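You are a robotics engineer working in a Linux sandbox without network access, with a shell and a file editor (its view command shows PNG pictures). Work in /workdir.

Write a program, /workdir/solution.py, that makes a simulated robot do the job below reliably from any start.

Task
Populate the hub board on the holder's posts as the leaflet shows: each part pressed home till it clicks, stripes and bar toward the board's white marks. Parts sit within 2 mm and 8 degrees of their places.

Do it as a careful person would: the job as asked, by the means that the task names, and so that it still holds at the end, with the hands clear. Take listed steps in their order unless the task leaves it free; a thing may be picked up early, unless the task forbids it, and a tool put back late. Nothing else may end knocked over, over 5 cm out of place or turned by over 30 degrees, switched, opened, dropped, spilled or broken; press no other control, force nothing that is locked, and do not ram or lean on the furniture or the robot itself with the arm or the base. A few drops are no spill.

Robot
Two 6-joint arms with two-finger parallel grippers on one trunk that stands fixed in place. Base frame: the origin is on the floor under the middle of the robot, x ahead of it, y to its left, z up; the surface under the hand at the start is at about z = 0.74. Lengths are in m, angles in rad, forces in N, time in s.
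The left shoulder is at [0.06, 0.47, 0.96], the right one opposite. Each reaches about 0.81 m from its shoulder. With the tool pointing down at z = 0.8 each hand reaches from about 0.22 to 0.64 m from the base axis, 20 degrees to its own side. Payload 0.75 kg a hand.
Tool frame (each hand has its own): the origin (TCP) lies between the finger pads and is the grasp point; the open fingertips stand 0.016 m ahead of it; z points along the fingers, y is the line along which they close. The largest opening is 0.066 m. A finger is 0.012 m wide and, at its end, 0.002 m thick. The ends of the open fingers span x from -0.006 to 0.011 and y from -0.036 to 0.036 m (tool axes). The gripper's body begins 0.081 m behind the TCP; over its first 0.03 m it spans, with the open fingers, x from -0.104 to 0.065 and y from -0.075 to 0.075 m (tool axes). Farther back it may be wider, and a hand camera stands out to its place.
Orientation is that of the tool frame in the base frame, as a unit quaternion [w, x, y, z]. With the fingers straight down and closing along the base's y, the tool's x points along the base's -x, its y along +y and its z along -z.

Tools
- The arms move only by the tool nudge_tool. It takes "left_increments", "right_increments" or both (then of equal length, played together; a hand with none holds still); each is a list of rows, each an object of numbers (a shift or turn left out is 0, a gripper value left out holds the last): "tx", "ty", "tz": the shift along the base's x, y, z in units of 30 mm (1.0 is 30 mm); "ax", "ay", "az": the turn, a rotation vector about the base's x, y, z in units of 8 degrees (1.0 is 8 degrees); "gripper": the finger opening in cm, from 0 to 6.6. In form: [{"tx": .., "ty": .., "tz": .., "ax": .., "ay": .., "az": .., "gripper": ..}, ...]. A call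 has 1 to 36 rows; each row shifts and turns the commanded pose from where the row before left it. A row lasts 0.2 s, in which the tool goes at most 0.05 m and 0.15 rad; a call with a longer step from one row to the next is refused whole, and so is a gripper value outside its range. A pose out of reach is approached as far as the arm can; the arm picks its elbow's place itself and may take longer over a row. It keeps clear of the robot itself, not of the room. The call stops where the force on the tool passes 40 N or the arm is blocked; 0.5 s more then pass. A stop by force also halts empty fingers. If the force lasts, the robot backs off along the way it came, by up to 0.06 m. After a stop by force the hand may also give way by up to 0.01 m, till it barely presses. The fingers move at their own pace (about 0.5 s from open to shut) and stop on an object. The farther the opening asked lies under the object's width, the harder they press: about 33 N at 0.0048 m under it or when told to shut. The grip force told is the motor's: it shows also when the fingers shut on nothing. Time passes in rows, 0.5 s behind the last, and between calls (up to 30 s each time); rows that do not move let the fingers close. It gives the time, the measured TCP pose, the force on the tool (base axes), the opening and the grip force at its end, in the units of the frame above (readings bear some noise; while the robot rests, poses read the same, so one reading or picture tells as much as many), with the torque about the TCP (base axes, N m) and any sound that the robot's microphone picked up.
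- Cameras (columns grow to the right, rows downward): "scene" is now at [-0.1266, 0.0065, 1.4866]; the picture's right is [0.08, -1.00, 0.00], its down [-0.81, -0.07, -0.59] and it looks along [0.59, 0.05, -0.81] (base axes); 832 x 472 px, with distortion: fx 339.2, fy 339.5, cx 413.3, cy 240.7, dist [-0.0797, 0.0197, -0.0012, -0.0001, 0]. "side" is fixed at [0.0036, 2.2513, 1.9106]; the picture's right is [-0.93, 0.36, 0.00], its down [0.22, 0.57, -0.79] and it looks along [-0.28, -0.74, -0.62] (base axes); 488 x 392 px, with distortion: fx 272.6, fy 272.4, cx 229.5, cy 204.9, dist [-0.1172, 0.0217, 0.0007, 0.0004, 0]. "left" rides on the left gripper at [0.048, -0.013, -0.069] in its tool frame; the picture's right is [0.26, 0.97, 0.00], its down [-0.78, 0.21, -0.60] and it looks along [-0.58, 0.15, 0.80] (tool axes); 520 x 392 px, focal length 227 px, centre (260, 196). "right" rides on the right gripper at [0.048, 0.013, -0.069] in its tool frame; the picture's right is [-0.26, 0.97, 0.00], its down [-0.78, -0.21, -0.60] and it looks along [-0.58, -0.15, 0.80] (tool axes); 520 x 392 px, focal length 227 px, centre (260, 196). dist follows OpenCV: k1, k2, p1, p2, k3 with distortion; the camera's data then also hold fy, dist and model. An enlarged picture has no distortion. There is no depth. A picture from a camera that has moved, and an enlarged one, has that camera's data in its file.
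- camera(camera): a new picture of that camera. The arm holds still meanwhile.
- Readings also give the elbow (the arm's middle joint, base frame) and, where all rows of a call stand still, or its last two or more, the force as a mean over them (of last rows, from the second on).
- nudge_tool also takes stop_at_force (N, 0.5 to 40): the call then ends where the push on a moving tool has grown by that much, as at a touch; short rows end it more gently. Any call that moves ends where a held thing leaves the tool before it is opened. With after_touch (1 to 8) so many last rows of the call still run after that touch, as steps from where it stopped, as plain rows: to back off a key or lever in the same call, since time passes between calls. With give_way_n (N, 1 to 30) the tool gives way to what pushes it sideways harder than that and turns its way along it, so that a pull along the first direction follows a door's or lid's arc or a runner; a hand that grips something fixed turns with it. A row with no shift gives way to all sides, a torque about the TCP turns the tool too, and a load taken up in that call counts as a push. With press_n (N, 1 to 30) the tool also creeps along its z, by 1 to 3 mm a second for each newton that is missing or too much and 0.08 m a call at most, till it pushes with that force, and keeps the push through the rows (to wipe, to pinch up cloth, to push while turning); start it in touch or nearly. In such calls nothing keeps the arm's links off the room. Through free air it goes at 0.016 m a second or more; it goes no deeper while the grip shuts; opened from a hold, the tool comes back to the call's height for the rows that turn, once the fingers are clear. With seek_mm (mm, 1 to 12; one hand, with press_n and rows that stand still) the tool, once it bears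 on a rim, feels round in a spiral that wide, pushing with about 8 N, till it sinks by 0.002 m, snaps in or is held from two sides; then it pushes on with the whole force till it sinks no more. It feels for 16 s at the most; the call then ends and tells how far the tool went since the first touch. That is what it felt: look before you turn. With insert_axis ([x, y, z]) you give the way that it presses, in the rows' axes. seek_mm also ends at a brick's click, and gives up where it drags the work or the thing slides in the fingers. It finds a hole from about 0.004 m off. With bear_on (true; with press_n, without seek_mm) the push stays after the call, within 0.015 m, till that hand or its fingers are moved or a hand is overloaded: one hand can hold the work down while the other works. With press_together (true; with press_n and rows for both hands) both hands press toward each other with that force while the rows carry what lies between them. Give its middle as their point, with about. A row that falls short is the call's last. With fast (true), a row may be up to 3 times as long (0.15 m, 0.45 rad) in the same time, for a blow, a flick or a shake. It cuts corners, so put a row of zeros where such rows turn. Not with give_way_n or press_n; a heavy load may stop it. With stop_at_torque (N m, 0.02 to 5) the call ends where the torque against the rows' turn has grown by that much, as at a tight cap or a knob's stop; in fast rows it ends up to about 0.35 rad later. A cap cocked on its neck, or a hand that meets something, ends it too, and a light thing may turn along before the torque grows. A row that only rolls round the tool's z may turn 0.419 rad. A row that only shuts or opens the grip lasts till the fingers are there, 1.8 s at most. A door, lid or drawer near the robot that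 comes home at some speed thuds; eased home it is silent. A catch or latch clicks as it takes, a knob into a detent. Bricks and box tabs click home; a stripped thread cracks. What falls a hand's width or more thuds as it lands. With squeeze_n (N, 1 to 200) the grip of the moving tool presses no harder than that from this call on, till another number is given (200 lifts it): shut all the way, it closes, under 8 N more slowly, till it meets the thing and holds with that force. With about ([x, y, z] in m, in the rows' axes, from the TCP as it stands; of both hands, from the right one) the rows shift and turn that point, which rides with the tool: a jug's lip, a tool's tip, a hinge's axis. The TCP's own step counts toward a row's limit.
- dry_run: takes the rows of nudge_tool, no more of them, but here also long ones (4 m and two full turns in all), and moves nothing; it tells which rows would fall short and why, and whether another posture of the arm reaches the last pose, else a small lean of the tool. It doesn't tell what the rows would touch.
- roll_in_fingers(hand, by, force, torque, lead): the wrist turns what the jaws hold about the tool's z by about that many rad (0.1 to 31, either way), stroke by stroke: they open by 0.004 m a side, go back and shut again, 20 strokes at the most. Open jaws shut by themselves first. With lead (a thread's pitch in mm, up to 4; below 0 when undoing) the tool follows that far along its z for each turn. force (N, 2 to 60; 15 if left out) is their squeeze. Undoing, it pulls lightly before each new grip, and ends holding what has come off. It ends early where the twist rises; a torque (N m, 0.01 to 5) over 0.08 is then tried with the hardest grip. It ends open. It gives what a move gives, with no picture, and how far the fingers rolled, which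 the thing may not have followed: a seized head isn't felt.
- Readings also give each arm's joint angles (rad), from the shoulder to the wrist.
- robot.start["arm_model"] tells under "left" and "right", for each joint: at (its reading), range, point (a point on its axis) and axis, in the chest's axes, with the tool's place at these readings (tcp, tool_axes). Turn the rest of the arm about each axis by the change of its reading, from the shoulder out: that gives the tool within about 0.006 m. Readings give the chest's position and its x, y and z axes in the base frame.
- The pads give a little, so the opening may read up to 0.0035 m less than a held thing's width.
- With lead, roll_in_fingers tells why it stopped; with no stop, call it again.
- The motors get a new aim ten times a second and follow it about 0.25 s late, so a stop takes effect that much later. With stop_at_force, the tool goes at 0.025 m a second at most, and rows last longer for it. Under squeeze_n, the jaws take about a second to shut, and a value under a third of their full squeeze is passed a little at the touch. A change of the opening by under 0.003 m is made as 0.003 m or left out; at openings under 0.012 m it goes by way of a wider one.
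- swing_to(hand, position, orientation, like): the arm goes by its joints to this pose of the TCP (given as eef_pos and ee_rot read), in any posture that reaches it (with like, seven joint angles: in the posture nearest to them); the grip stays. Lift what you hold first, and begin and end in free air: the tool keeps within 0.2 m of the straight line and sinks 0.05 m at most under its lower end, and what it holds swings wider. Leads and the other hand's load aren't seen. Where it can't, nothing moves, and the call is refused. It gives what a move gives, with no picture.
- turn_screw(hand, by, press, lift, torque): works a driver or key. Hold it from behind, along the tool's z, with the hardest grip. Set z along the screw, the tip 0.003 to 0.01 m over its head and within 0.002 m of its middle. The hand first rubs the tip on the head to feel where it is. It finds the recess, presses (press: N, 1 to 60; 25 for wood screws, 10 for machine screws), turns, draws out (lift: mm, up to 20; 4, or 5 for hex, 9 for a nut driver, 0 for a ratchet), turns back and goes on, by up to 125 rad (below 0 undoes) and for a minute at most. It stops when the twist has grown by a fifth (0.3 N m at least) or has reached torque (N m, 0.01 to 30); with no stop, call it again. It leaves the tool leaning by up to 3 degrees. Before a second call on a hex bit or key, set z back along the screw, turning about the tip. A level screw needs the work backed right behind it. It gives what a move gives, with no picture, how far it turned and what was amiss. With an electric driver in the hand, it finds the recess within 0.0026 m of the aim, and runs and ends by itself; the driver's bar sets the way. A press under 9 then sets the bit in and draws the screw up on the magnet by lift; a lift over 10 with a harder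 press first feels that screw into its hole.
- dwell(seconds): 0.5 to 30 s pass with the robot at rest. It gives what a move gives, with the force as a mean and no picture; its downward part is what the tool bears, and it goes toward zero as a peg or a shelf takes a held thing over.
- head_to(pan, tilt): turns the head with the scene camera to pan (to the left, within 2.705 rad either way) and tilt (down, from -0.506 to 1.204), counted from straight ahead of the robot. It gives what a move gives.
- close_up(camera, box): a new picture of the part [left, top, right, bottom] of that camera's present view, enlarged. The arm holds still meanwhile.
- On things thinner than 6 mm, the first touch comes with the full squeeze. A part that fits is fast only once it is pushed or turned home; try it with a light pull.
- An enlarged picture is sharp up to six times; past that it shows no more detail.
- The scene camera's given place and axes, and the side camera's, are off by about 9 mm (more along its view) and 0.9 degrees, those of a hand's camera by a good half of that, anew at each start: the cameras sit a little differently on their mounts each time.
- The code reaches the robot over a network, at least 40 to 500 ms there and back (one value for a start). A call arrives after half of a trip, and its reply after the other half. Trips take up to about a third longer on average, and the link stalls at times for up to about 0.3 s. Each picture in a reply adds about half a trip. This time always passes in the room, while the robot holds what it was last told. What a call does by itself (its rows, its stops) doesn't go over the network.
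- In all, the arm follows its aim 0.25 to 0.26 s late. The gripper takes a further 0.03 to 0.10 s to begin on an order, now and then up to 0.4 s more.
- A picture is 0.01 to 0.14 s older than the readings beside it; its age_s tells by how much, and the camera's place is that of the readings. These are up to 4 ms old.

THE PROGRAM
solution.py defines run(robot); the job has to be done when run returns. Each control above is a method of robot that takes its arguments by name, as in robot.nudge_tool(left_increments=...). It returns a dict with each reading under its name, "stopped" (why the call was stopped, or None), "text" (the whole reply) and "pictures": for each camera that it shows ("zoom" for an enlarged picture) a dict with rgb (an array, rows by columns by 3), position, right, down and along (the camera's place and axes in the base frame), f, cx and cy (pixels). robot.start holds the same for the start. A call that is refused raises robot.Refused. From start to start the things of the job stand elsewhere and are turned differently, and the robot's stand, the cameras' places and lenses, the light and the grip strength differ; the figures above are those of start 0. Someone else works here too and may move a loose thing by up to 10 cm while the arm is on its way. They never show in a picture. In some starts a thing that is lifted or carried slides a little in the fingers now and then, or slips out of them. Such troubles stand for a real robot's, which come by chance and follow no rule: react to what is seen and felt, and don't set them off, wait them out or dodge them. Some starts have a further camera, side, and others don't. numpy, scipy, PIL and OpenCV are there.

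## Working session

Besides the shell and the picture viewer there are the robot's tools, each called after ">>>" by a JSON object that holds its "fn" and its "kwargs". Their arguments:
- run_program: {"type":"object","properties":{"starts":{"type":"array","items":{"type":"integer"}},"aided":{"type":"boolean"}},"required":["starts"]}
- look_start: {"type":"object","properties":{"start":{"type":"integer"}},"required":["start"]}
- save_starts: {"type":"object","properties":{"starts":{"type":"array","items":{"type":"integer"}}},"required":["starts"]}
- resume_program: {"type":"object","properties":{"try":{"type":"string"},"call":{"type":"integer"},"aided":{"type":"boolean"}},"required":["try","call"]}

Start 0 reads:
t: 0.0
left_eef_pos: [0.4048, 0.2543, 0.9996]
left_ee_rot: [-0.007, 0.001, 1.0, 0.004]
left_force: [0.0, -0.2, -0.2]
left_ft_torque: [0.01, -0.02, -0.01]
left_finger_gap: 0.0659
left_grip_force: 0.0
left_joint angles: [0.559, 0.183, 0.0, 1.538, 0.002, 1.438, 0.555]
left_elbow: [0.1559, 0.41, 1.2439]
right_eef_pos: [0.3383, -0.0988, 1.0157]
right_ee_rot: [-0.005, -0.002, 1.0, -0.007]
right_force: [-0.8, -0.2, 0.5]
right_ft_torque: [0.0, -0.04, 0.03]
right_finger_gap: 0.0659
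right_grip_force: 0.0
right_joint angles: [0.927, 0.382, 0.0, 1.19, 0.0, 1.587, 0.923]
right_elbow: [0.16, -0.3361, 1.2159]
chest position: [-0.0001, 0.0, 0.96]
chest axes: [[1.0, 0.0, 0.0], [0.0, 1.0, 0.0], [0.0, 0.0, 1.0]]
head pan, tilt: [0.08, 0.942]
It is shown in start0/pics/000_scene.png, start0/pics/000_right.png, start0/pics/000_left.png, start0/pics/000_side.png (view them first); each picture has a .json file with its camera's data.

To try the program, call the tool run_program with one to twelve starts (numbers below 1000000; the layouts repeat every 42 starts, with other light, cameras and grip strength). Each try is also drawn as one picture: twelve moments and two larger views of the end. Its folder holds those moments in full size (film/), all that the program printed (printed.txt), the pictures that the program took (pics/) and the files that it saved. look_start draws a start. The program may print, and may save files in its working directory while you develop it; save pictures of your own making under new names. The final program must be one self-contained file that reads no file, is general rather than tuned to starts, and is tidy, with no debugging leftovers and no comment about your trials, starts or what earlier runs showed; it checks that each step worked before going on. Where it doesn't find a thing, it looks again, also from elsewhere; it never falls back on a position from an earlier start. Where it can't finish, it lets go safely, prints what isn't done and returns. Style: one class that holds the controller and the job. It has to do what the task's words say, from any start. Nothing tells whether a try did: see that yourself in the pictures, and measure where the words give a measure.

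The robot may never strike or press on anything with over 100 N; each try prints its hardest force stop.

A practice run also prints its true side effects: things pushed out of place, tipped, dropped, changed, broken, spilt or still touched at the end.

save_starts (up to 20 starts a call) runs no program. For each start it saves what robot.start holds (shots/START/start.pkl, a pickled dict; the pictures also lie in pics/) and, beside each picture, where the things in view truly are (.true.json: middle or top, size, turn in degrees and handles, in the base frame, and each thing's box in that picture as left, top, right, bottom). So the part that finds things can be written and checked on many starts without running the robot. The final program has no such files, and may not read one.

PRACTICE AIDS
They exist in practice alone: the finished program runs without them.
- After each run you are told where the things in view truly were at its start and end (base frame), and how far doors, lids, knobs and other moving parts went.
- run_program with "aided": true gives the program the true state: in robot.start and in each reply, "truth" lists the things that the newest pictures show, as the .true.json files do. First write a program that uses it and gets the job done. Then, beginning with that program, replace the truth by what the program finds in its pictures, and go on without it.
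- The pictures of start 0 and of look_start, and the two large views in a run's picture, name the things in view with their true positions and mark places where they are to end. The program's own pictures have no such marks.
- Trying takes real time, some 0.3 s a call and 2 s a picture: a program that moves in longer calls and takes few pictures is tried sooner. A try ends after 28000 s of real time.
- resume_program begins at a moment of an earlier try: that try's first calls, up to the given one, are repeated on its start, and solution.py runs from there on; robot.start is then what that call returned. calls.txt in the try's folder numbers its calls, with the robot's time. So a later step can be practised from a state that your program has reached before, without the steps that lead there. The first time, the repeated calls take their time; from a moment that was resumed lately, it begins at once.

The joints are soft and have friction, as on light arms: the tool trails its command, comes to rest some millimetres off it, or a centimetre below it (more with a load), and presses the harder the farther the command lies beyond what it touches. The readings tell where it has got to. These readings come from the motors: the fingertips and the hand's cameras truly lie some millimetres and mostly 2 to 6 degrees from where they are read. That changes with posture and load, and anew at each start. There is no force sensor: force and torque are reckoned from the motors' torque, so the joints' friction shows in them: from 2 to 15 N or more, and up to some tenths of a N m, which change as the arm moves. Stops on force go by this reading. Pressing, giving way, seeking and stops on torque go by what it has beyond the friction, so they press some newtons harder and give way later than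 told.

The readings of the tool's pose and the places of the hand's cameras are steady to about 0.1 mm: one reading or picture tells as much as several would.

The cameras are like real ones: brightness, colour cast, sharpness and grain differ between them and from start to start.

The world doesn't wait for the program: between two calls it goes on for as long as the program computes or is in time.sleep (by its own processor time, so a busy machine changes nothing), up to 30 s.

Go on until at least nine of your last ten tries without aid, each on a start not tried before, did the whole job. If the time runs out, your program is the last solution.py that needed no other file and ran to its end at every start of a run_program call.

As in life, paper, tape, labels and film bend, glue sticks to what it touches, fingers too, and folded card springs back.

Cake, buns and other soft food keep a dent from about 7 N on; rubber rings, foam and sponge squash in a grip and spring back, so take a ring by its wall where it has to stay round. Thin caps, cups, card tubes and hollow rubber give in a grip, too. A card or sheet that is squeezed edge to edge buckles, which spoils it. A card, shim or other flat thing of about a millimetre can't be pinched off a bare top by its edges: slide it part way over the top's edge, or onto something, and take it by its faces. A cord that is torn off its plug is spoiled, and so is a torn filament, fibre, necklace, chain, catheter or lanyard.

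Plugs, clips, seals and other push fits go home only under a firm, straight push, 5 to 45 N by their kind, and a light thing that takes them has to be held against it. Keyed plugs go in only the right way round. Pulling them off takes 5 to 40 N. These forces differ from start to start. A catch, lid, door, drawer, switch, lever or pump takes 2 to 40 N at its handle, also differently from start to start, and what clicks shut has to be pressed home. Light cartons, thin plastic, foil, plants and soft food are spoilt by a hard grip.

```bash
cd /workdir; ls -laR . | head -50; nproc; free -g; python3 -c "import cv2, scipy, numpy; print(cv2.__version__, scipy.__version__, numpy.__version__)"; pip list 2>/dev/null
```

```text
.:
total 16
drwxr-xr-x  4 agent agent 4096 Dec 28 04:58 .
drwxr-xr-x 22 root  root  4096 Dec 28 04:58 ..
drwxr-xr-x  2 agent agent 4096 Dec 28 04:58 pics
drwxr-xr-x  3 agent agent 4096 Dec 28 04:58 start0

./pics:
total 8
drwxr-xr-x 2 agent agent 4096 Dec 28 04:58 .
drwxr-xr-x 4 agent agent 4096 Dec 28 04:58 ..

./start0:
total 12
drwxr-xr-x 3 agent agent 4096 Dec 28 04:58 .
drwxr-xr-x 4 agent agent 4096 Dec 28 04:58 ..
drwxr-xr-x 2 agent agent 4096 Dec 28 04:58 pics

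./start0/pics:
total 1380
drwxr-xr-x 2 agent agent   4096 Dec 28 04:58 .
drwxr-xr-x 3 agent agent   4096 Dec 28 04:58 ..
-rw-r--r-- 1 agent agent    198 Jan  1  1970 000_left.json
-rw-r--r-- 1 agent agent 292778 Jan  1  1970 000_left.png
-rw-r--r-- 1 agent agent    199 Jan  1  1970 000_right.json
-rw-r--r-- 1 agent agent 335459 Jan  1  1970 000_right.png
-rw-r--r-- 1 agent agent    279 Jan  1  1970 000_scene.json
-rw-r--r-- 1 agent agent 451530 Jan  1  1970 000_scene.png
-rw-r--r-- 1 agent agent    276 Jan  1  1970 000_side.json
-rw-r--r-- 1 agent agent 299091 Jan  1  1970 000_side.png
2
               total        used        free      shared  buff/cache   available
Mem:               3           0           3           0           0           3
Swap:              0           0           0
4.12.0 1.16.1 2.3.5
```

View /workdir/start0/pics/000_scene.png

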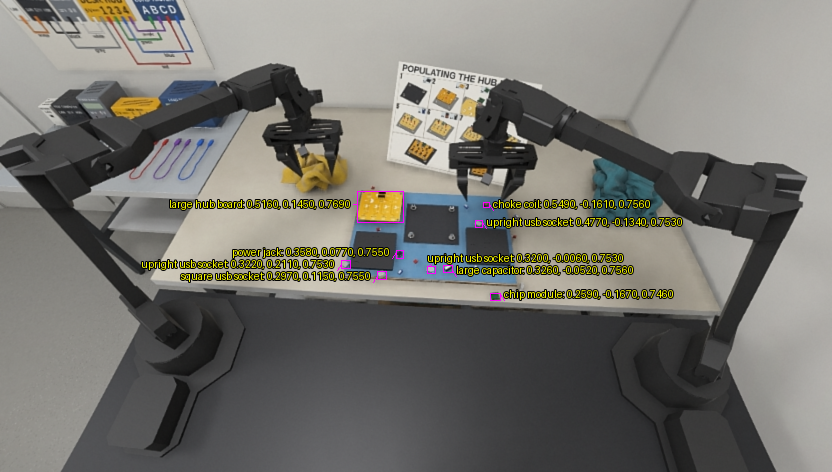

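View /workdir/start0/pics/000_right.png

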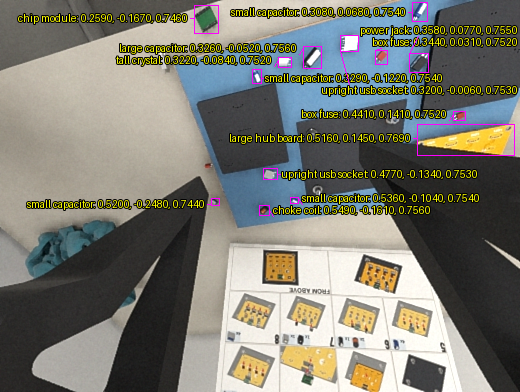

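View /workdir/start0/pics/000_left.png

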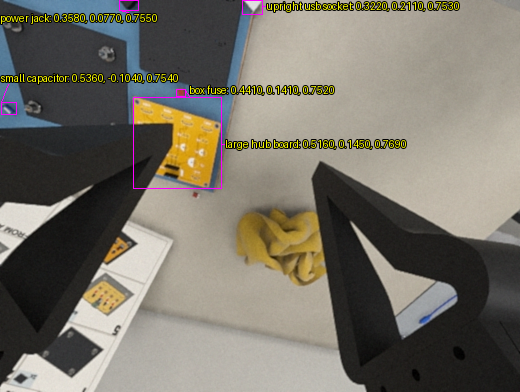

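View /workdir/start0/pics/000_side.png

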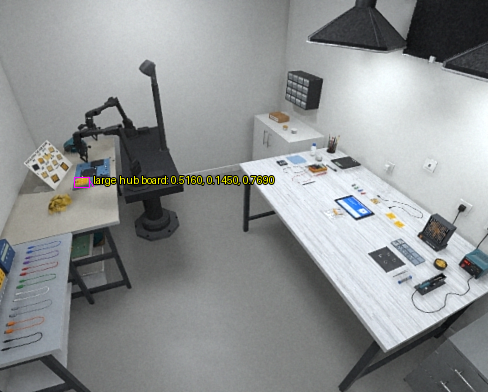

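>>> {"fn": "save_starts", "kwargs": {"starts": [0,1,2,3,4,5,6,7,8,9,10,11,12,13,14,15,16,17,18,19]}}

```text
shots/0: start.pkl, pics/000_scene.true.json, pics/000_right.true.json, pics/000_left.true.json, pics/000_side.true.json
shots/1: start.pkl, pics/000_scene.true.json, pics/000_right.true.json, pics/000_left.true.json, pics/000_side.true.json
shots/2: start.pkl, pics/000_scene.true.json, pics/000_right.true.json, pics/000_left.true.json, pics/000_side.true.json
shots/3: start.pkl, pics/000_scene.true.json, pics/000_right.true.json, pics/000_left.true.json, pics/000_side.true.json
shots/4: start.pkl, pics/000_scene.true.json, pics/000_right.true.json, pics/000_left.true.json, pics/000_side.true.json
shots/5: start.pkl, pics/000_scene.true.json, pics/000_right.true.json, pics/000_left.true.json, pics/000_side.true.json
shots/6: start.pkl, pics/000_scene.true.json, pics/000_right.true.json, pics/000_left.true.json, pics/000_side.true.json
shots/7: start.pkl, pics/000_scene.true.json, pics/000_right.true.json, pics/000_left.true.json, pics/000_side.true.json
shots/8: start.pkl, pics/000_scene.true.json, pics/000_right.true.json, pics/000_left.true.json, pics/000_side.true.json
shots/9: start.pkl, pics/000_scene.true.json, pics/000_right.true.json, pics/000_left.true.json, pics/000_side.true.json
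shots/10: start.pkl, pics/000_scene.true.json, pics/000_right.true.json, pics/000_left.true.json, pics/000_side.true.json
shots/11: start.pkl, pics/000_scene.true.json, pics/000_right.true.json, pics/000_left.true.json, pics/000_side.true.json
shots/12: start.pkl, pics/000_scene.true.json, pics/000_right.true.json, pics/000_left.true.json, pics/000_side.true.json
shots/13: start.pkl, pics/000_scene.true.json, pics/000_right.true.json, pics/000_left.true.json, pics/000_side.true.json
shots/14: start.pkl, pics/000_scene.true.json, pics/000_right.true.json, pics/000_left.true.json, pics/000_side.true.json
shots/15: start.pkl, pics/000_scene.true.json, pics/000_right.true.json, pics/000_left.true.json, pics/000_side.true.json
shots/16: start.pkl, pics/000_scene.true.json, pics/000_right.true.json, pics/000_left.true.json, pics/000_side.true.json
shots/17: start.pkl, pics/000_scene.true.json, pics/000_right.true.json, pics/000_left.true.json, pics/000_side.true.json
shots/18: start.pkl, pics/000_scene.true.json, pics/000_right.true.json, pics/000_left.true.json, pics/000_side.true.json
shots/19: start.pkl, pics/000_scene.true.json, pics/000_right.true.json, pics/000_left.true.json, pics/000_side.true.json
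```

>>> {"fn": "save_starts", "kwargs": {"starts": [20,21,22,23,24,25,26,27,28,29,30,31,32,33,34,35,36,37,38,39]}}

```text
shots/20: start.pkl, pics/000_scene.true.json, pics/000_right.true.json, pics/000_left.true.json, pics/000_side.true.json
shots/21: start.pkl, pics/000_scene.true.json, pics/000_right.true.json, pics/000_left.true.json, pics/000_side.true.json
shots/22: start.pkl, pics/000_scene.true.json, pics/000_right.true.json, pics/000_left.true.json, pics/000_side.true.json
shots/23: start.pkl, pics/000_scene.true.json, pics/000_right.true.json, pics/000_left.true.json, pics/000_side.true.json
shots/24: start.pkl, pics/000_scene.true.json, pics/000_right.true.json, pics/000_left.true.json, pics/000_side.true.json
shots/25: start.pkl, pics/000_scene.true.json, pics/000_right.true.json, pics/000_left.true.json, pics/000_side.true.json
shots/26: start.pkl, pics/000_scene.true.json, pics/000_right.true.json, pics/000_left.true.json, pics/000_side.true.json
shots/27: start.pkl, pics/000_scene.true.json, pics/000_right.true.json, pics/000_left.true.json, pics/000_side.true.json
shots/28: start.pkl, pics/000_scene.true.json, pics/000_right.true.json, pics/000_left.true.json, pics/000_side.true.json
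shots/29: start.pkl, pics/000_scene.true.json, pics/000_right.true.json, pics/000_left.true.json, pics/000_side.true.json
shots/30: start.pkl, pics/000_scene.true.json, pics/000_right.true.json, pics/000_left.true.json, pics/000_side.true.json
shots/31: start.pkl, pics/000_scene.true.json, pics/000_right.true.json, pics/000_left.true.json, pics/000_side.true.json
shots/32: start.pkl, pics/000_scene.true.json, pics/000_right.true.json, pics/000_left.true.json, pics/000_side.true.json
shots/33: start.pkl, pics/000_scene.true.json, pics/000_right.true.json, pics/000_left.true.json, pics/000_side.true.json
shots/34: start.pkl, pics/000_scene.true.json, pics/000_right.true.json, pics/000_left.true.json, pics/000_side.true.json
shots/35: start.pkl, pics/000_scene.true.json, pics/000_right.true.json, pics/000_left.true.json, pics/000_side.true.json
shots/36: start.pkl, pics/000_scene.true.json, pics/000_right.true.json, pics/000_left.true.json, pics/000_side.true.json
shots/37: start.pkl, pics/000_scene.true.json, pics/000_right.true.json, pics/000_left.true.json, pics/000_side.true.json
shots/38: start.pkl, pics/000_scene.true.json, pics/000_right.true.json, pics/000_left.true.json, pics/000_side.true.json
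shots/39: start.pkl, pics/000_scene.true.json, pics/000_right.true.json, pics/000_left.true.json, pics/000_side.true.json
```

>>> {"fn": "save_starts", "kwargs": {"starts": [40,41,42,43,84]}}

```text
shots/40: start.pkl, pics/000_scene.true.json, pics/000_right.true.json, pics/000_left.true.json, pics/000_side.true.json
shots/41: start.pkl, pics/000_scene.true.json, pics/000_right.true.json, pics/000_left.true.json, pics/000_side.true.json
shots/42: start.pkl, pics/000_scene.true.json, pics/000_right.true.json, pics/000_left.true.json, pics/000_side.true.json
shots/43: start.pkl, pics/000_scene.true.json, pics/000_right.true.json, pics/000_left.true.json, pics/000_side.true.json
shots/84: start.pkl, pics/000_scene.true.json, pics/000_right.true.json, pics/000_left.true.json, pics/000_side.true.json
```

```bash
cd /workdir; python3 -c "
import json,glob,collections
for s in list(range(44))+[84]:
    T={}
    for c in ['scene','right','left','side']:
        try: d=json.load(open(f'shots/{s}/pics/000_{c}.true.json'))
        except Exception as e: continue
        for t in d['things']: T[(t['name'],tuple(t['centre']))]=t
    cnt=collections.Counter(k[0] for k in T)
    b=[t for t in T.values() if 'board' in t['name']]
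    print(s,[(x['name'],x['centre'],x['yaw'],x['size']) for x in b], len(T), dict(cnt))
"
```

```text
0 [('large hub board', [0.516, 0.145, 0.769], -90.0, [0.12, 0.11, 0.01])] 16 {'large hub board': 1, 'upright usb socket': 3, 'small capacitor': 4, 'square usb socket': 1, 'box fuse': 2, 'large capacitor': 1, 'tall crystal': 1, 'power jack': 1, 'chip module': 1, 'choke coil': 1}
1 [('large hub board', [0.516, 0.245, 0.769], -90.0, [0.12, 0.11, 0.01])] 16 {'large hub board': 1, 'upright usb socket': 3, 'small capacitor': 2, 'box fuse': 4, 'square usb socket': 1, 'large capacitor': 1, 'tall crystal': 1, 'power jack': 1, 'chip module': 1, 'choke coil': 1}
2 [('large hub board', [0.516, 0.245, 0.769], -90.0, [0.12, 0.11, 0.01])] 16 {'large hub board': 1, 'upright usb socket': 3, 'small capacitor': 4, 'square usb socket': 1, 'large capacitor': 1, 'tall crystal': 1, 'box fuse': 2, 'power jack': 1, 'chip module': 1, 'choke coil': 1}
3 [('large hub board', [0.516, 0.245, 0.769], -90.0, [0.12, 0.11, 0.01])] 16 {'large hub board': 1, 'upright usb socket': 3, 'small capacitor': 4, 'box fuse': 3, 'square usb socket': 1, 'large capacitor': 1, 'tall crystal': 1, 'power jack': 1, 'chip module': 1}
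4 [('large hub board', [0.516, 0.195, 0.769], -90.0, [0.12, 0.11, 0.01])] 16 {'large hub board': 1, 'upright usb socket': 3, 'small capacitor': 4, 'box fuse': 3, 'square usb socket': 1, 'large capacitor': 1, 'tall crystal': 1, 'power jack': 1, 'chip module': 1}
5 [('large hub board', [0.516, 0.245, 0.769], -90.0, [0.12, 0.11, 0.01]), ('hub kit board', [0.441, 0.095, 0.752], -90.0, [0.44, 0.3, 0.024])] 16 {'large hub board': 1, 'upright usb socket': 4, 'box fuse': 4, 'square usb socket': 1, 'large capacitor': 1, 'tall crystal': 1, 'power jack': 1, 'chip module': 1, 'choke coil': 1, 'hub kit board': 1}
6 [('large hub board', [0.516, 0.245, 0.769], -90.0, [0.12, 0.11, 0.01])] 16 {'large hub board': 1, 'upright usb socket': 3, 'small capacitor': 4, 'box fuse': 4, 'square usb socket': 1, 'tall crystal': 1, 'power jack': 1, 'chip module': 1}
7 [('large hub board', [0.516, 0.045, 0.769], -90.0, [0.12, 0.11, 0.01])] 16 {'large hub board': 1, 'upright usb socket': 3, 'small capacitor': 4, 'square usb socket': 1, 'box fuse': 3, 'large capacitor': 1, 'power jack': 1, 'chip module': 1, 'choke coil': 1}
8 [('large hub board', [0.516, 0.145, 0.769], -90.0, [0.12, 0.11, 0.01])] 16 {'large hub board': 1, 'upright usb socket': 3, 'small capacitor': 4, 'box fuse': 3, 'square usb socket': 1, 'large capacitor': 1, 'tall crystal': 1, 'power jack': 1, 'chip module': 1}
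9 [('large hub board', [0.516, 0.145, 0.769], -90.0, [0.12, 0.11, 0.01])] 16 {'large hub board': 1, 'upright usb socket': 3, 'small capacitor': 3, 'box fuse': 3, 'square usb socket': 1, 'large capacitor': 1, 'tall crystal': 1, 'power jack': 1, 'chip module': 1, 'choke coil': 1}
10 [('large hub board', [0.566, 0.195, 0.769], -90.0, [0.12, 0.11, 0.01]), ('hub kit board', [0.491, 0.045, 0.752], -90.0, [0.44, 0.3, 0.024]), ('board holder', [0.521, 0.045, 0.761], -90.0, [0.15, 0.14, 0.022])] 16 {'large hub board': 1, 'upright usb socket': 4, 'small capacitor': 2, 'square usb socket': 1, 'large capacitor': 1, 'tall crystal': 1, 'power jack': 1, 'chip module': 1, 'box fuse': 1, 'choke coil': 1, 'hub kit board': 1, 'board holder': 1}
11 [('large hub board', [0.566, 0.195, 0.769], -90.0, [0.12, 0.11, 0.01])] 16 {'large hub board': 1, 'upright usb socket': 3, 'box fuse': 4, 'square usb socket': 1, 'small capacitor': 2, 'large capacitor': 1, 'tall crystal': 1, 'power jack': 1, 'chip module': 1, 'choke coil': 1}
12 [('large hub board', [0.516, 0.145, 0.769], -90.0, [0.12, 0.11, 0.01])] 16 {'large hub board': 1, 'upright usb socket': 3, 'small capacitor': 4, 'box fuse': 3, 'square usb socket': 1, 'large capacitor': 1, 'tall crystal': 1, 'power jack': 1, 'chip module': 1}
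13 [('large hub board', [0.516, 0.045, 0.769], -90.0, [0.12, 0.11, 0.01])] 16 {'large hub board': 1, 'upright usb socket': 4, 'small capacitor': 4, 'box fuse': 2, 'square usb socket': 1, 'large capacitor': 1, 'power jack': 1, 'chip module': 1, 'choke coil': 1}
14 [('large hub board', [0.516, 0.195, 0.769], -90.0, [0.12, 0.11, 0.01])] 16 {'large hub board': 1, 'upright usb socket': 3, 'small capacitor': 3, 'box fuse': 4, 'square usb socket': 1, 'large capacitor': 1, 'tall crystal': 1, 'power jack': 1, 'chip module': 1}
15 [('large hub board', [0.516, 0.195, 0.769], -90.0, [0.12, 0.11, 0.01])] 16 {'large hub board': 1, 'upright usb socket': 3, 'small capacitor': 4, 'box fuse': 3, 'square usb socket': 1, 'large capacitor': 1, 'tall crystal': 1, 'power jack': 1, 'chip module': 1}
16 [('large hub board', [0.516, 0.245, 0.769], -90.0, [0.12, 0.11, 0.01])] 16 {'large hub board': 1, 'upright usb socket': 4, 'small capacitor': 3, 'square usb socket': 1, 'large capacitor': 1, 'tall crystal': 1, 'box fuse': 2, 'power jack': 1, 'chip module': 1, 'choke coil': 1}
17 [('large hub board', [0.516, 0.145, 0.769], -90.0, [0.12, 0.11, 0.01])] 16 {'large hub board': 1, 'upright usb socket': 4, 'box fuse': 3, 'square usb socket': 1, 'small capacitor': 2, 'large capacitor': 1, 'tall crystal': 1, 'power jack': 1, 'chip module': 1, 'choke coil': 1}
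18 [('large hub board', [0.566, 0.195, 0.769], -90.0, [0.12, 0.11, 0.01])] 16 {'large hub board': 1, 'upright usb socket': 4, 'small capacitor': 3, 'square usb socket': 1, 'large capacitor': 1, 'tall crystal': 1, 'power jack': 1, 'chip module': 1, 'box fuse': 1, 'choke coil': 1, 'yellow towel': 1}
19 [('large hub board', [0.516, 0.145, 0.769], -90.0, [0.12, 0.11, 0.01])] 16 {'large hub board': 1, 'upright usb socket': 4, 'box fuse': 2, 'square usb socket': 1, 'small capacitor': 3, 'large capacitor': 1, 'tall crystal': 1, 'power jack': 1, 'chip module': 1, 'choke coil': 1}
20 [('large hub board', [0.566, 0.195, 0.769], -90.0, [0.12, 0.11, 0.01])] 16 {'large hub board': 1, 'upright usb socket': 3, 'box fuse': 4, 'square usb socket': 1, 'small capacitor': 3, 'large capacitor': 1, 'tall crystal': 1, 'power jack': 1, 'chip module': 1}
21 [('large hub board', [0.466, 0.095, 0.769], -90.0, [0.12, 0.11, 0.01])] 16 {'large hub board': 1, 'upright usb socket': 3, 'small capacitor': 4, 'box fuse': 3, 'square usb socket': 1, 'large capacitor': 1, 'tall crystal': 1, 'power jack': 1, 'chip module': 1}
22 [('large hub board', [0.516, 0.145, 0.769], -90.0, [0.12, 0.11, 0.01])] 16 {'large hub board': 1, 'upright usb socket': 4, 'small capacitor': 3, 'square usb socket': 1, 'large capacitor': 1, 'tall crystal': 1, 'box fuse': 2, 'power jack': 1, 'chip module': 1, 'choke coil': 1}
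23 [('large hub board', [0.516, 0.245, 0.769], -90.0, [0.12, 0.11, 0.01])] 16 {'large hub board': 1, 'upright usb socket': 3, 'small capacitor': 4, 'box fuse': 3, 'square usb socket': 1, 'large capacitor': 1, 'tall crystal': 1, 'power jack': 1, 'chip module': 1}
24 [('large hub board', [0.566, 0.145, 0.769], -90.0, [0.12, 0.11, 0.01])] 16 {'large hub board': 1, 'upright usb socket': 3, 'small capacitor': 4, 'square usb socket': 1, 'box fuse': 3, 'large capacitor': 1, 'tall crystal': 1, 'power jack': 1, 'chip module': 1}
25 [('large hub board', [0.566, 0.145, 0.769], -90.0, [0.12, 0.11, 0.01])] 16 {'large hub board': 1, 'upright usb socket': 3, 'small capacitor': 3, 'box fuse': 4, 'square usb socket': 1, 'large capacitor': 1, 'tall crystal': 1, 'power jack': 1, 'chip module': 1}
26 [('large hub board', [0.516, 0.145, 0.769], -90.0, [0.12, 0.11, 0.01])] 16 {'large hub board': 1, 'upright usb socket': 3, 'small capacitor': 4, 'box fuse': 2, 'square usb socket': 1, 'large capacitor': 1, 'tall crystal': 1, 'power jack': 1, 'chip module': 1, 'choke coil': 1}
27 [('large hub board', [0.566, 0.195, 0.769], -90.0, [0.12, 0.11, 0.01])] 16 {'large hub board': 1, 'upright usb socket': 4, 'small capacitor': 2, 'box fuse': 3, 'square usb socket': 1, 'large capacitor': 1, 'tall crystal': 1, 'power jack': 1, 'chip module': 1, 'choke coil': 1}
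28 [('large hub board', [0.516, 0.145, 0.769], -90.0, [0.12, 0.11, 0.01])] 16 {'large hub board': 1, 'upright usb socket': 3, 'small capacitor': 4, 'box fuse': 3, 'square usb socket': 1, 'large capacitor': 1, 'tall crystal': 1, 'power jack': 1, 'chip module': 1}
29 [('large hub board', [0.516, 0.245, 0.769], -90.0, [0.12, 0.11, 0.01])] 16 {'large hub board': 1, 'upright usb socket': 4, 'small capacitor': 3, 'box fuse': 2, 'square usb socket': 1, 'large capacitor': 1, 'tall crystal': 1, 'power jack': 1, 'chip module': 1, 'choke coil': 1}
30 [('large hub board', [0.516, 0.245, 0.769], -90.0, [0.12, 0.11, 0.01])] 16 {'large hub board': 1, 'upright usb socket': 3, 'small capacitor': 4, 'box fuse': 2, 'square usb socket': 1, 'large capacitor': 1, 'tall crystal': 1, 'power jack': 1, 'chip module': 1, 'choke coil': 1}
31 [('large hub board', [0.566, 0.245, 0.769], -90.0, [0.12, 0.11, 0.01])] 16 {'large hub board': 1, 'upright usb socket': 3, 'small capacitor': 4, 'box fuse': 3, 'square usb socket': 1, 'large capacitor': 1, 'tall crystal': 1, 'power jack': 1, 'chip module': 1}
32 [('large hub board', [0.566, 0.195, 0.769], -90.0, [0.12, 0.11, 0.01])] 16 {'large hub board': 1, 'upright usb socket': 3, 'small capacitor': 4, 'box fuse': 2, 'square usb socket': 1, 'large capacitor': 1, 'tall crystal': 1, 'power jack': 1, 'chip module': 1, 'choke coil': 1}
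33 [('large hub board', [0.566, 0.195, 0.769], -90.0, [0.12, 0.11, 0.01])] 16 {'large hub board': 1, 'upright usb socket': 3, 'box fuse': 4, 'square usb socket': 1, 'small capacitor': 3, 'large capacitor': 1, 'tall crystal': 1, 'power jack': 1, 'chip module': 1}
34 [('large hub board', [0.566, 0.245, 0.769], -90.0, [0.12, 0.11, 0.01])] 16 {'large hub board': 1, 'upright usb socket': 3, 'small capacitor': 4, 'square usb socket': 1, 'large capacitor': 1, 'tall crystal': 1, 'box fuse': 2, 'power jack': 1, 'chip module': 1, 'choke coil': 1}
35 [('large hub board', [0.516, 0.245, 0.769], -90.0, [0.12, 0.11, 0.01])] 16 {'large hub board': 1, 'upright usb socket': 3, 'small capacitor': 4, 'box fuse': 3, 'square usb socket': 1, 'large capacitor': 1, 'tall crystal': 1, 'power jack': 1, 'chip module': 1}
36 [('large hub board', [0.516, 0.145, 0.769], -90.0, [0.12, 0.11, 0.01])] 16 {'large hub board': 1, 'upright usb socket': 3, 'small capacitor': 4, 'box fuse': 2, 'square usb socket': 1, 'large capacitor': 1, 'tall crystal': 1, 'power jack': 1, 'chip module': 1, 'choke coil': 1}
37 [('large hub board', [0.516, 0.145, 0.769], -90.0, [0.12, 0.11, 0.01])] 16 {'large hub board': 1, 'upright usb socket': 4, 'small capacitor': 3, 'box fuse': 2, 'square usb socket': 1, 'large capacitor': 1, 'tall crystal': 1, 'power jack': 1, 'chip module': 1, 'choke coil': 1}
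38 [('large hub board', [0.516, 0.145, 0.769], -90.0, [0.12, 0.11, 0.01])] 16 {'large hub board': 1, 'upright usb socket': 3, 'small capacitor': 3, 'box fuse': 4, 'square usb socket': 1, 'large capacitor': 1, 'tall crystal': 1, 'power jack': 1, 'chip module': 1}
39 [('large hub board', [0.516, 0.145, 0.769], -90.0, [0.12, 0.11, 0.01])] 16 {'large hub board': 1, 'upright usb socket': 3, 'box fuse': 4, 'square usb socket': 1, 'large capacitor': 1, 'tall crystal': 1, 'small capacitor': 2, 'power jack': 1, 'chip module': 1, 'choke coil': 1}
40 [('large hub board', [0.516, 0.245, 0.769], -90.0, [0.12, 0.11, 0.01])] 16 {'large hub board': 1, 'upright usb socket': 3, 'small capacitor': 4, 'box fuse': 3, 'square usb socket': 1, 'large capacitor': 1, 'tall crystal': 1, 'power jack': 1, 'chip module': 1}
41 [('large hub board', [0.516, 0.045, 0.769], -90.0, [0.12, 0.11, 0.01]), ('hub kit board', [0.441, -0.105, 0.752], -90.0, [0.44, 0.3, 0.024]), ('board holder', [0.471, -0.105, 0.761], -90.0, [0.15, 0.14, 0.022])] 15 {'large hub board': 1, 'upright usb socket': 4, 'square usb socket': 1, 'box fuse': 3, 'large capacitor': 1, 'power jack': 1, 'chip module': 1, 'choke coil': 1, 'hub kit board': 1, 'board holder': 1}
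42 [('large hub board', [0.516, 0.145, 0.769], -90.0, [0.12, 0.11, 0.01])] 16 {'large hub board': 1, 'upright usb socket': 3, 'small capacitor': 4, 'square usb socket': 1, 'box fuse': 3, 'large capacitor': 1, 'tall crystal': 1, 'power jack': 1, 'chip module': 1}
43 [('large hub board', [0.516, 0.245, 0.769], -90.0, [0.12, 0.11, 0.01])] 16 {'large hub board': 1, 'upright usb socket': 3, 'small capacitor': 3, 'box fuse': 3, 'square usb socket': 1, 'large capacitor': 1, 'tall crystal': 1, 'power jack': 1, 'chip module': 1, 'choke coil': 1}
84 [('large hub board', [0.516, 0.145, 0.769], -90.0, [0.12, 0.11, 0.01]), ('hub kit board', [0.441, -0.005, 0.752], -90.0, [0.44, 0.3, 0.024]), ('board holder', [0.471, -0.005, 0.761], -90.0, [0.15, 0.14, 0.022])] 16 {'large hub board': 1, 'upright usb socket': 4, 'small capacitor': 2, 'square usb socket': 1, 'box fuse': 1, 'large capacitor': 1, 'tall crystal': 1, 'power jack': 1, 'chip module': 1, 'choke coil': 1, 'hub kit board': 1, 'board holder': 1}
```

>>> {"fn": "look_start", "kwargs": {"start": 1}}

```text
t: 0.0
left_eef_pos: [0.3761, 0.1799, 0.9906]
left_ee_rot: [-0.006, 0.001, 1.0, 0.006]
left_force: [-0.6, 0.2, -0.4]
left_ft_torque: [-0.05, 0.03, 0.0]
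left_finger_gap: 0.066
left_grip_force: 0.1
left_joint angles: [0.742, 0.264, 0.0, 1.454, 0.0, 1.442, 0.738]
left_elbow: [0.1602, 0.3778, 1.2339]
right_eef_pos: [0.3458, -0.0678, 1.0369]
right_ee_rot: [-0.005, -0.002, 1.0, -0.007]
right_force: [-1.2, -0.1, -1.1]
right_ft_torque: [0.0, 0.0, 0.01]
right_finger_gap: 0.066
right_grip_force: 0.1
right_joint angles: [0.953, 0.518, 0.0, 0.899, 0.0, 1.742, 0.948]
right_elbow: [0.1761, -0.307, 1.191]
chest position: [-0.0002, -0.0, 0.9599]
chest axes: [[1.0, 0.0, 0.0], [0.0, 1.0, 0.0], [0.0, 0.0, 1.0]]
head pan, tilt: [0.45, 0.869]
pictures: runs/004_start1/pics/000_scene.png, runs/004_start1/pics/000_right.png, runs/004_start1/pics/000_left.png, runs/004_start1/pics/000_side.png
```

View /workdir/runs/004_start1/pics/000_scene.png

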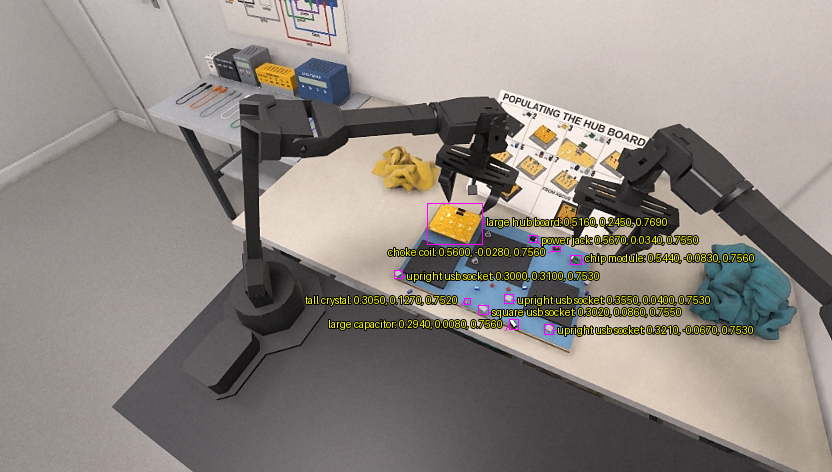

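```bash
cd /workdir; mkdir -p tmp; cat > solution.py <<'EOF'
import numpy as np, pickle
def run(robot):
    print(dir(robot))
    s=robot.start
    print(s.get('truth'))
    r=robot.nudge_tool(left_increments=[{'ty':1.0,'tx':-0.3}]*6, right_increments=[{'ty':-1.5,'tx':0.0}]*6)
    print(r['text'])
    print(r.keys(), r['pictures'].keys())
    r=robot.head_to(pan=0.0,tilt=0.8)
    print(r['text'])
    print(r.keys(), r['pictures'].keys())
    r=robot.camera(camera='scene')
    print(r['text'])
    p=r['pictures']['scene']
    def proj(X):
        d=np.array(X)-p['position']; z=d@p['along']
        return p['cx']+p['f']*(d@p['right'])/z, p['cy']+p['f']*(d@p['down'])/z
    u,v=proj([0.44,0,0.75])
    print(u,v)
    for box in ([u-110,v-65,u+110,v+65],[u-70,v-40,u+70,v+40],[u-100,v-50,u-20,v],[u-70,v-190,u+130,v-40],[u-70,v-190,u+30,v-120],[u+30,v-190,u+130,v-120],[u-70,v-130,u+30,v-60],[u+30,v-130,u+130,v-60]):
        r=robot.close_up(camera='scene',box=[int(b) for b in box])
        print(r['text'])
        print({k:{a:(b if a!='rgb' else b.shape) for a,b in q.items()} for k,q in r['pictures'].items()})
    print(r.get('truth'))
EOF
```

```text
(no output)
```

>>> {"fn": "run_program", "kwargs": {"starts": [0], "aided": true}}

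```text
start 0: the program ran to its end; ended at 7 s after 11 calls; force stops 0; side effects: none; picture: runs/005_start0/film.png
truly, at the start (base frame, m): large hub board middle [0.516, 0.145, 0.769], turned -90.0 degrees; upright usb socket middle [0.322, 0.211, 0.753], turned -118.0 degrees; small capacitor middle [0.329, -0.122, 0.754], turned 101.0 degrees; square usb socket middle [0.297, 0.115, 0.755], turned -147.0 degrees; box fuse middle [0.344, 0.031, 0.752], turned -138.0 degrees; small capacitor middle [0.536, -0.104, 0.754], turned -45.0 degrees; large capacitor middle [0.326, -0.052, 0.756], turned 38.0 degrees; upright usb socket middle [0.32, -0.006, 0.753], turned 173.0 degrees; tall crystal middle [0.322, -0.084, 0.752], turned -12.0 degrees; small capacitor middle [0.308, 0.068, 0.754], turned 59.0 degrees; upright usb socket middle [0.477, -0.134, 0.753], turned -34.0 degrees; power jack middle [0.358, 0.077, 0.755], turned 143.0 degrees; chip module middle [0.259, -0.167, 0.746], turned 103.0 degrees; small capacitor middle [0.52, -0.248, 0.744], turned -148.0 degrees; box fuse middle [0.441, 0.141, 0.752], turned -164.0 degrees; choke coil middle [0.549, -0.161, 0.756], turned 37.0 degrees
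truly, at the end (base frame, m): large hub board middle [0.516, 0.145, 0.769], turned -90.0 degrees; upright usb socket middle [0.322, 0.211, 0.753], turned -118.0 degrees; small capacitor middle [0.329, -0.122, 0.754], turned 101.0 degrees; square usb socket middle [0.297, 0.115, 0.755], turned -147.0 degrees; small capacitor middle [0.536, -0.104, 0.754], turned -45.0 degrees; large capacitor middle [0.326, -0.052, 0.756], turned 38.0 degrees; upright usb socket middle [0.32, -0.006, 0.753], turned 173.0 degrees; tall crystal middle [0.322, -0.084, 0.752], turned -12.0 degrees; upright usb socket middle [0.477, -0.134, 0.753], turned -34.0 degrees; box fuse middle [0.444, -0.233, 0.744], turned -1.0 degrees; power jack middle [0.358, 0.077, 0.755], turned 143.0 degrees; chip module middle [0.259, -0.167, 0.746], turned 103.0 degrees; small capacitor middle [0.52, -0.248, 0.744], turned -148.0 degrees; box fuse middle [0.441, 0.141, 0.752], turned -164.0 degrees; choke coil middle [0.549, -0.161, 0.756], turned 37.0 degrees; upright usb socket middle [0.286, -0.234, 0.747], turned -9.0 degrees
74e-01]), 'along': array([ 6.974e-01,  4.000e-04, -7.166e-01]), 'f': 2254.5, 'cx': -121.0, 'cy': 577.7, 'age_s': 0.051, 'rgb': (474, 832, 3)}}
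[{'name': 'large hub board', 'centre': [0.516, 0.145, 0.769], 'size': [0.12, 0.11, 0.01], 'yaw': -90.0, 'tilt': 0, 'foot_top_z': [0.764, 0.774]}, {'name': 'upright usb socket', 'centre': [0.322, 0.211, 0.753], 'size': [0.014, 0.006, 0.019], 'yaw': -118.0, 'tilt': 91, 'foot_top_z': [0.75, 0.757]}, {'name': 'small capacitor', 'centre': [0.329, -0.122, 0.754], 'size': [0.008, 0.008, 0.016], 'yaw': 101.0, 'tilt': 90, 'foot_top_z': [0.749, 0.759]}, {'name': 'square usb socket', 'centre': [0.297, 0.115, 0.755], 'size': [0.012, 0.011, 0.02], 'yaw': -147.0, 'tilt': 90, 'foot_top_z': [0.75, 0.761]}, {'name': 'box fuse', 'centre': [0.344, 0.031, 0.752], 'size': [0.008, 0.004, 0.013], 'yaw': -138.0, 'tilt': 90, 'foot_top_z': [0.75, 0.754]}, {'name': 'small capacitor', 'centre': [0.536, -0.104, 0.754], 'size': [0.008, 0.008, 0.016], 'yaw': -45.0, 'tilt': 90, 'foot_top_z': [0.749, 0.759]}, {'name': 'large capacitor', 'centre': [0.326, -0.052, 0.756], 'size': [0.012, 0.012, 0.024], 'yaw': 38.0, 'tilt': 90, 'foot_top_z': [0.749, 0.763]}, {'name': 'upright usb socket', 'centre': [0.32, -0.006, 0.753], 'size': [0.014, 0.006, 0.019], 'yaw': 173.0, 'tilt': 90, 'foot_top_z': [0.75, 0.756]}, {'name': 'tall crystal', 'centre': [0.322, -0.084, 0.752], 'size': [0.011, 0.005, 0.017], 'yaw': -12.0, 'tilt': 92, 'foot_top_z': [0.75, 0.755]}, {'name': 'small capacitor', 'centre': [0.308, 0.068, 0.754], 'size': [0.008, 0.008, 0.016], 'yaw': 59.0, 'tilt': 90, 'foot_top_z': [0.749, 0.759]}, {'name': 'upright usb socket', 'centre': [0.477, -0.134, 0.753], 'size': [0.014, 0.006, 0.019], 'yaw': -34.0, 'tilt': 90, 'foot_top_z': [0.75, 0.756]}, {'name': 'power jack', 'centre': [0.358, 0.077, 0.755], 'size': [0.01, 0.01, 0.018], 'yaw': 143.0, 'tilt': 90, 'foot_top_z': [0.75, 0.76]}, {'name': 'chip module', 'centre':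 [0.259, -0.167, 0.746], 'size': [0.022, 0.019, 0.011], 'yaw': 103.0, 'tilt': 180, 'foot_top_z': [0.74, 0.751]}, {'name': 'small capacitor', 'centre': [0.52, -0.248, 0.744], 'size': [0.008, 0.008, 0.016], 'yaw': -148.0, 'tilt': 90, 'foot_top_z': [0.74, 0.748]}, {'name': 'box fuse', 'centre': [0.441, 0.141, 0.752], 'size': [0.008, 0.004, 0.013], 'yaw': -164.0, 'tilt': 90, 'foot_top_z': [0.75, 0.754]}, {'name': 'choke coil', 'centre': [0.549, -0.161, 0.756], 'size': [0.012, 0.012, 0.018], 'yaw': 37.0, 'tilt': 90, 'foot_top_z': [0.749, 0.763]}]
```

```bash
cd /workdir; ls -R runs/005_start0; cut -c1-700 runs/005_start0/printed.txt | sed -n 1,80p; cat runs/005_start0/calls.txt
```

```text
runs/005_start0:
calls.txt
film
film.png
pics
printed.txt
solution.py

runs/005_start0/film:
00_0s.png
01_0s.png
02_0s.png
03_3s.png
04_3s.png
05_3s.png
06_3s.png
07_3s.png
08_3s.png
09_7s.png
10_7s.png
11_7s.png

runs/005_start0/pics:
000_left.json
000_left.png
000_right.json
000_right.png
000_scene.json
000_scene.png
000_side.json
000_side.png
003_scene.json
003_scene.png
004_zoom.json
004_zoom.png
005_zoom.json
005_zoom.png
006_zoom.json
006_zoom.png
007_zoom.json
007_zoom.png
008_zoom.json
008_zoom.png
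009_zoom.json
009_zoom.png
010_zoom.json
010_zoom.png
011_zoom.json
011_zoom.png
['Refused', '__class__', '__delattr__', '__dict__', '__dir__', '__doc__', '__eq__', '__firstlineno__', '__format__', '__ge__', '__getattr__', '__getattribute__', '__getstate__', '__gt__', '__hash__', '__init__', '__init_subclass__', '__le__', '__lt__', '__module__', '__ne__', '__new__', '__reduce__', '__reduce_ex__', '__repr__', '__setattr__', '__sizeof__', '__static_attributes__', '__str__', '__subclasshook__', '__weakref__', '_answer', '_n', 'start']
[{'name': 'large hub board', 'centre': [0.516, 0.145, 0.769], 'size': [0.12, 0.11, 0.01], 'yaw': -90.0, 'tilt': 0, 'foot_top_z': [0.764, 0.774]}, {'name': 'upright usb socket', 'centre': [0.322, 0.211, 0.753], 'size': [0.014, 0.006, 0.019], 'yaw': -118.0, 'tilt': 91, 'foot_top_z': [0.75, 0.757]}, {'name': 'small capacitor', 'centre': [0.329, -0.122, 0.754], 'size': [0.008, 0.008, 0.016], 'yaw': 101.0, 'tilt': 90, 'foot_top_z': [0.749, 0.759]}, {'name': 'square usb socket', 'centre': [0.297, 0.115, 0.755], 'size': [0.012, 0.011, 0.02], 'yaw': -147.0, 'tilt': 90, 'foot_top_z': [0.75, 0.761]}, {'name': 'box fuse', 'centre': [0.344, 0.031, 0.752], 'size': [0.008, 0.004, 0.013], 'yaw': -138.0, 't
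t: 1.9
left_eef_pos: [0.3516, 0.4323, 1.0015]
left_ee_rot: [-0.01, -0.001, 1.0, 0.001]
left_force: [8.4, -1.2, 1.8]
left_ft_torque: [-0.07, 0.24, 0.03]
left_finger_gap: 0.0659
left_grip_force: 0.0
left_joint angles: [0.127, -0.18, 0.0, 1.967, 0.002, 1.374, 0.127]
left_elbow: [0.0648, 0.469, 1.2659]
right_eef_pos: [0.3407, -0.367, 1.019]
right_ee_rot: [-0.007, -0.001, 1.0, -0.003]
right_force: [7.8, 2.6, 2.5]
right_ft_torque: [-0.06, -0.03, 0.03]
right_finger_gap: 0.0659
right_grip_force: 0.1
right_joint angles: [0.351, -0.178, 0.0, 1.906, 0.0, 1.428, 0.349]
right_elbow: [0.0653, -0.468, 1.266]
left joints allow a turn about the tool's z of: [3.142, -2.793]
right joints allow a turn about the tool's z of: [2.618, -3.316]
chest position: [-0.0001, 0.0, 0.96]
chest axes: [[1.0, 0.0, 0.0], [0.0, 1.0, 0.0], [0.0, 0.0, 1.0]]
head pan, tilt: [0.08, 0.942]
dict_keys(['stopped', 'text', 't', 'left_eef_pos', 'left_ee_rot', 'left_force', 'left_ft_torque', 'left_finger_gap', 'left_grip_force', 'left_joint angles', 'left_elbow', 'right_eef_pos', 'right_ee_rot', 'right_force', 'right_ft_torque', 'right_finger_gap', 'right_grip_force', 'right_joint angles', 'right_elbow', "left joints allow a turn about the tool's z of", "right joints allow a turn about the tool's z of", 'chest position', 'chest axes', 'head pan, tilt', 'truth', 'pictures']) dict_keys([])
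t: 3.2
left_eef_pos: [0.3511, 0.4325, 1.0012]
left_ee_rot: [-0.009, 0.001, 1.0, 0.001]
left_force: [7.3, -1.9, 1.1]
left_ft_torque: [-0.01, 0.19, 0.03]
left_finger_gap: 0.0659
left_grip_force: 0.1
left_joint angles: [0.127, -0.182, 0.0, 1.97, 0.0, 1.374, 0.126]
left_elbow: [0.0648, 0.469, 1.2659]
right_eef_pos: [0.3403, -0.3671, 1.0187]
right_ee_rot: [-0.007, -0.002, 1.0, -0.003]
right_force: [6.9, 3.8, 1.2]
right_ft_torque: [-0.04, -0.13, -0.01]
right_finger_gap: 0.0659
right_grip_force: 0.0
right_joint angles: [0.351, -0.178, 0.0, 1.908, 0.0, 1.428, 0.347]
right_elbow: [0.0653, -0.468, 1.266]
chest position: [-0.0001, 0.0, 0.96]
chest axes: [[1.0, 0.0, 0.0], [0.0, 1.0, 0.0], [0.0, 0.0, 1.0]]
head pan, tilt: [0.0, 0.799]
dict_keys(['stopped', 'text', 't', 'left_eef_pos', 'left_ee_rot', 'left_force', 'left_ft_torque', 'left_finger_gap', 'left_grip_force', 'left_joint angles', 'left_elbow', 'right_eef_pos', 'right_ee_rot', 'right_force', 'right_ft_torque', 'right_finger_gap', 'right_grip_force', 'right_joint angles', 'right_elbow', 'chest position', 'chest axes', 'head pan, tilt', 'truth', 'pictures']) dict_keys([])
taken
413.42259752844217 285.7082492208864
3.59 times; it has an f, cx and cy of its own
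{'zoom': {'position': array([-0.1174,  0.    ,  1.4988]), 'right': array([ 6.e-04, -1.e+00,  0.e+00]), 'down': array([-7.166e-01, -4.000e-04, -6.974e-01]), 'along': array([ 6.974e-01,  4.000e-04, -7.166e-01]), 'f': 1217.2, 'cx': 417.0, 'cy': 74.5, 'age_s': 0.027, 'rgb': (474, 832, 3)}}
5.87 times; it has an f, cx and cy of its own
{'zoom': {'position': array([-0.1174,  0.    ,  1.4988]), 'right': array([ 6.e-04, -1.e+00,  0.e+00]), 'down': array([-7.166e-01, -4.000e-04, -6.974e-01]), 'along': array([ 6.974e-01,  4.000e-04, -7.166e-01]), 'f': 1990.0, 'cx': 417.7, 'cy': -25.5, 'age_s': 0.019, 'rgb': (474, 832, 3)}}
9.40 times; it has an f, cx and cy of its own
{'zoom': {'position': array([-0.1174,  0.    ,  1.4988]), 'right': array([ 6.e-04, -1.e+00,  0.e+00]), 'down': array([-7.166e-01, -4.000e-04, -6.974e-01]), 'along': array([ 6.974e-01,  4.000e-04, -7.166e-01]), 'f': 3189.5, 'cx': 986.9, 'cy': 53.2, 'age_s': 0.047, 'rgb': (474, 832, 3)}}
3.09 times; it has an f, cx and cy of its own
{'zoom': {'position': array([-0.1174,  0.    ,  1.4988]), 'right': array([ 6.e-04, -1.e+00,  0.e+00]), 'down': array([-7.166e-01, -4.000e-04, -6.974e-01]), 'along': array([ 6.974e-01,  4.000e-04, -7.166e-01]), 'f': 1046.6, 'cx': 321.0, 'cy': 459.8, 'age_s': 0.051, 'rgb': (474, 832, 3)}}
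6.57 times; it has an f, cx and cy of its own
{'zoom': {'position': array([-0.1174,  0.    ,  1.4988]), 'right': array([ 6.e-04, -1.e+00,  0.e+00]), 'down': array([-7.166e-01, -4.000e-04, -6.974e-01]), 'along': array([ 6.974e-01,  4.000e-04, -7.166e-01]), 'f': 2229.5, 'cx': 551.7, 'cy': 972.1, 'age_s': 0.02, 'rgb': (474, 832, 3)}}
6.48 times; it has an f, cx and cy of its own
{'zoom': {'position': array([-0.1174,  0.    ,  1.4988]), 'right': array([ 6.e-04, -1.e+00,  0.e+00]), 'down': array([-7.166e-01, -4.000e-04, -6.974e-01]), 'along': array([ 6.974e-01,  4.000e-04, -7.166e-01]), 'f': 2197.2, 'cx': -111.3, 'cy': 965.4, 'age_s': 0.031, 'rgb': (474, 832, 3)}}
6.71 times; it has an f, cx and cy of its own
{'zoom': {'position': array([-0.1174,  0.    ,  1.4988]), 'right': array([ 6.e-04, -1.e+00,  0.e+00]), 'down': array([-7.166e-01, -4.000e-04, -6.974e-01]), 'along': array([ 6.974e-01,  4.000e-04, -7.166e-01]), 'f': 2277.1, 'cx': 553.5, 'cy': 578.7, 'age_s': 0.036, 'rgb': (474, 832, 3)}}
6.65 times; it has an f, cx and cy of its own
{'zoom': {'position': array([-0.1174,  0.    ,  1.4988]), 'right': array([ 6.e-04, -1.e+00,  0.e+00]), 'down': array([-7.166e-01, -4.000e-04, -6.974e-01]), 'along': array([ 6.974e-01,  4.000e-04, -7.166e-01]), 'f': 2254.5, 'cx': -121.0, 'cy': 577.7, 'age_s': 0.051, 'rgb': (474, 832, 3)}}
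[{'name': 'large hub board', 'centre': [0.516, 0.145, 0.769], 'size': [0.12, 0.11, 0.01], 'yaw': -90.0, 'tilt': 0, 'foot_top_z': [0.764, 0.774]}, {'name': 'upright usb socket', 'centre': [0.322, 0.211, 0.753], 'size': [0.014, 0.006, 0.019], 'yaw': -118.0, 'tilt': 91, 'foot_top_z': [0.75, 0.757]}, {'name': 'small capacitor', 'centre': [0.329, -0.122, 0.754], 'size': [0.008, 0.008, 0.016], 'yaw': 101.0, 'tilt': 90, 'foot_top_z': [0.749, 0.759]}, {'name': 'square usb socket', 'centre': [0.297, 0.115, 0.755], 'size': [0.012, 0.011, 0.02], 'yaw': -147.0, 'tilt': 90, 'foot_top_z': [0.75, 0.761]}, {'name': 'box fuse', 'centre': [0.344, 0.031, 0.752], 'size': [0.008, 0.004, 0.013], 'yaw': -138.0, 't
1 1.9 s nudge_tool
2 3.2 s head_to
3 3.5 s camera
4 3.8 s close_up
5 4.2 s close_up
6 4.6 s close_up
7 4.9 s close_up
8 5.3 s close_up
9 5.7 s close_up
10 6.1 s close_up
11 6.5 s close_up
```

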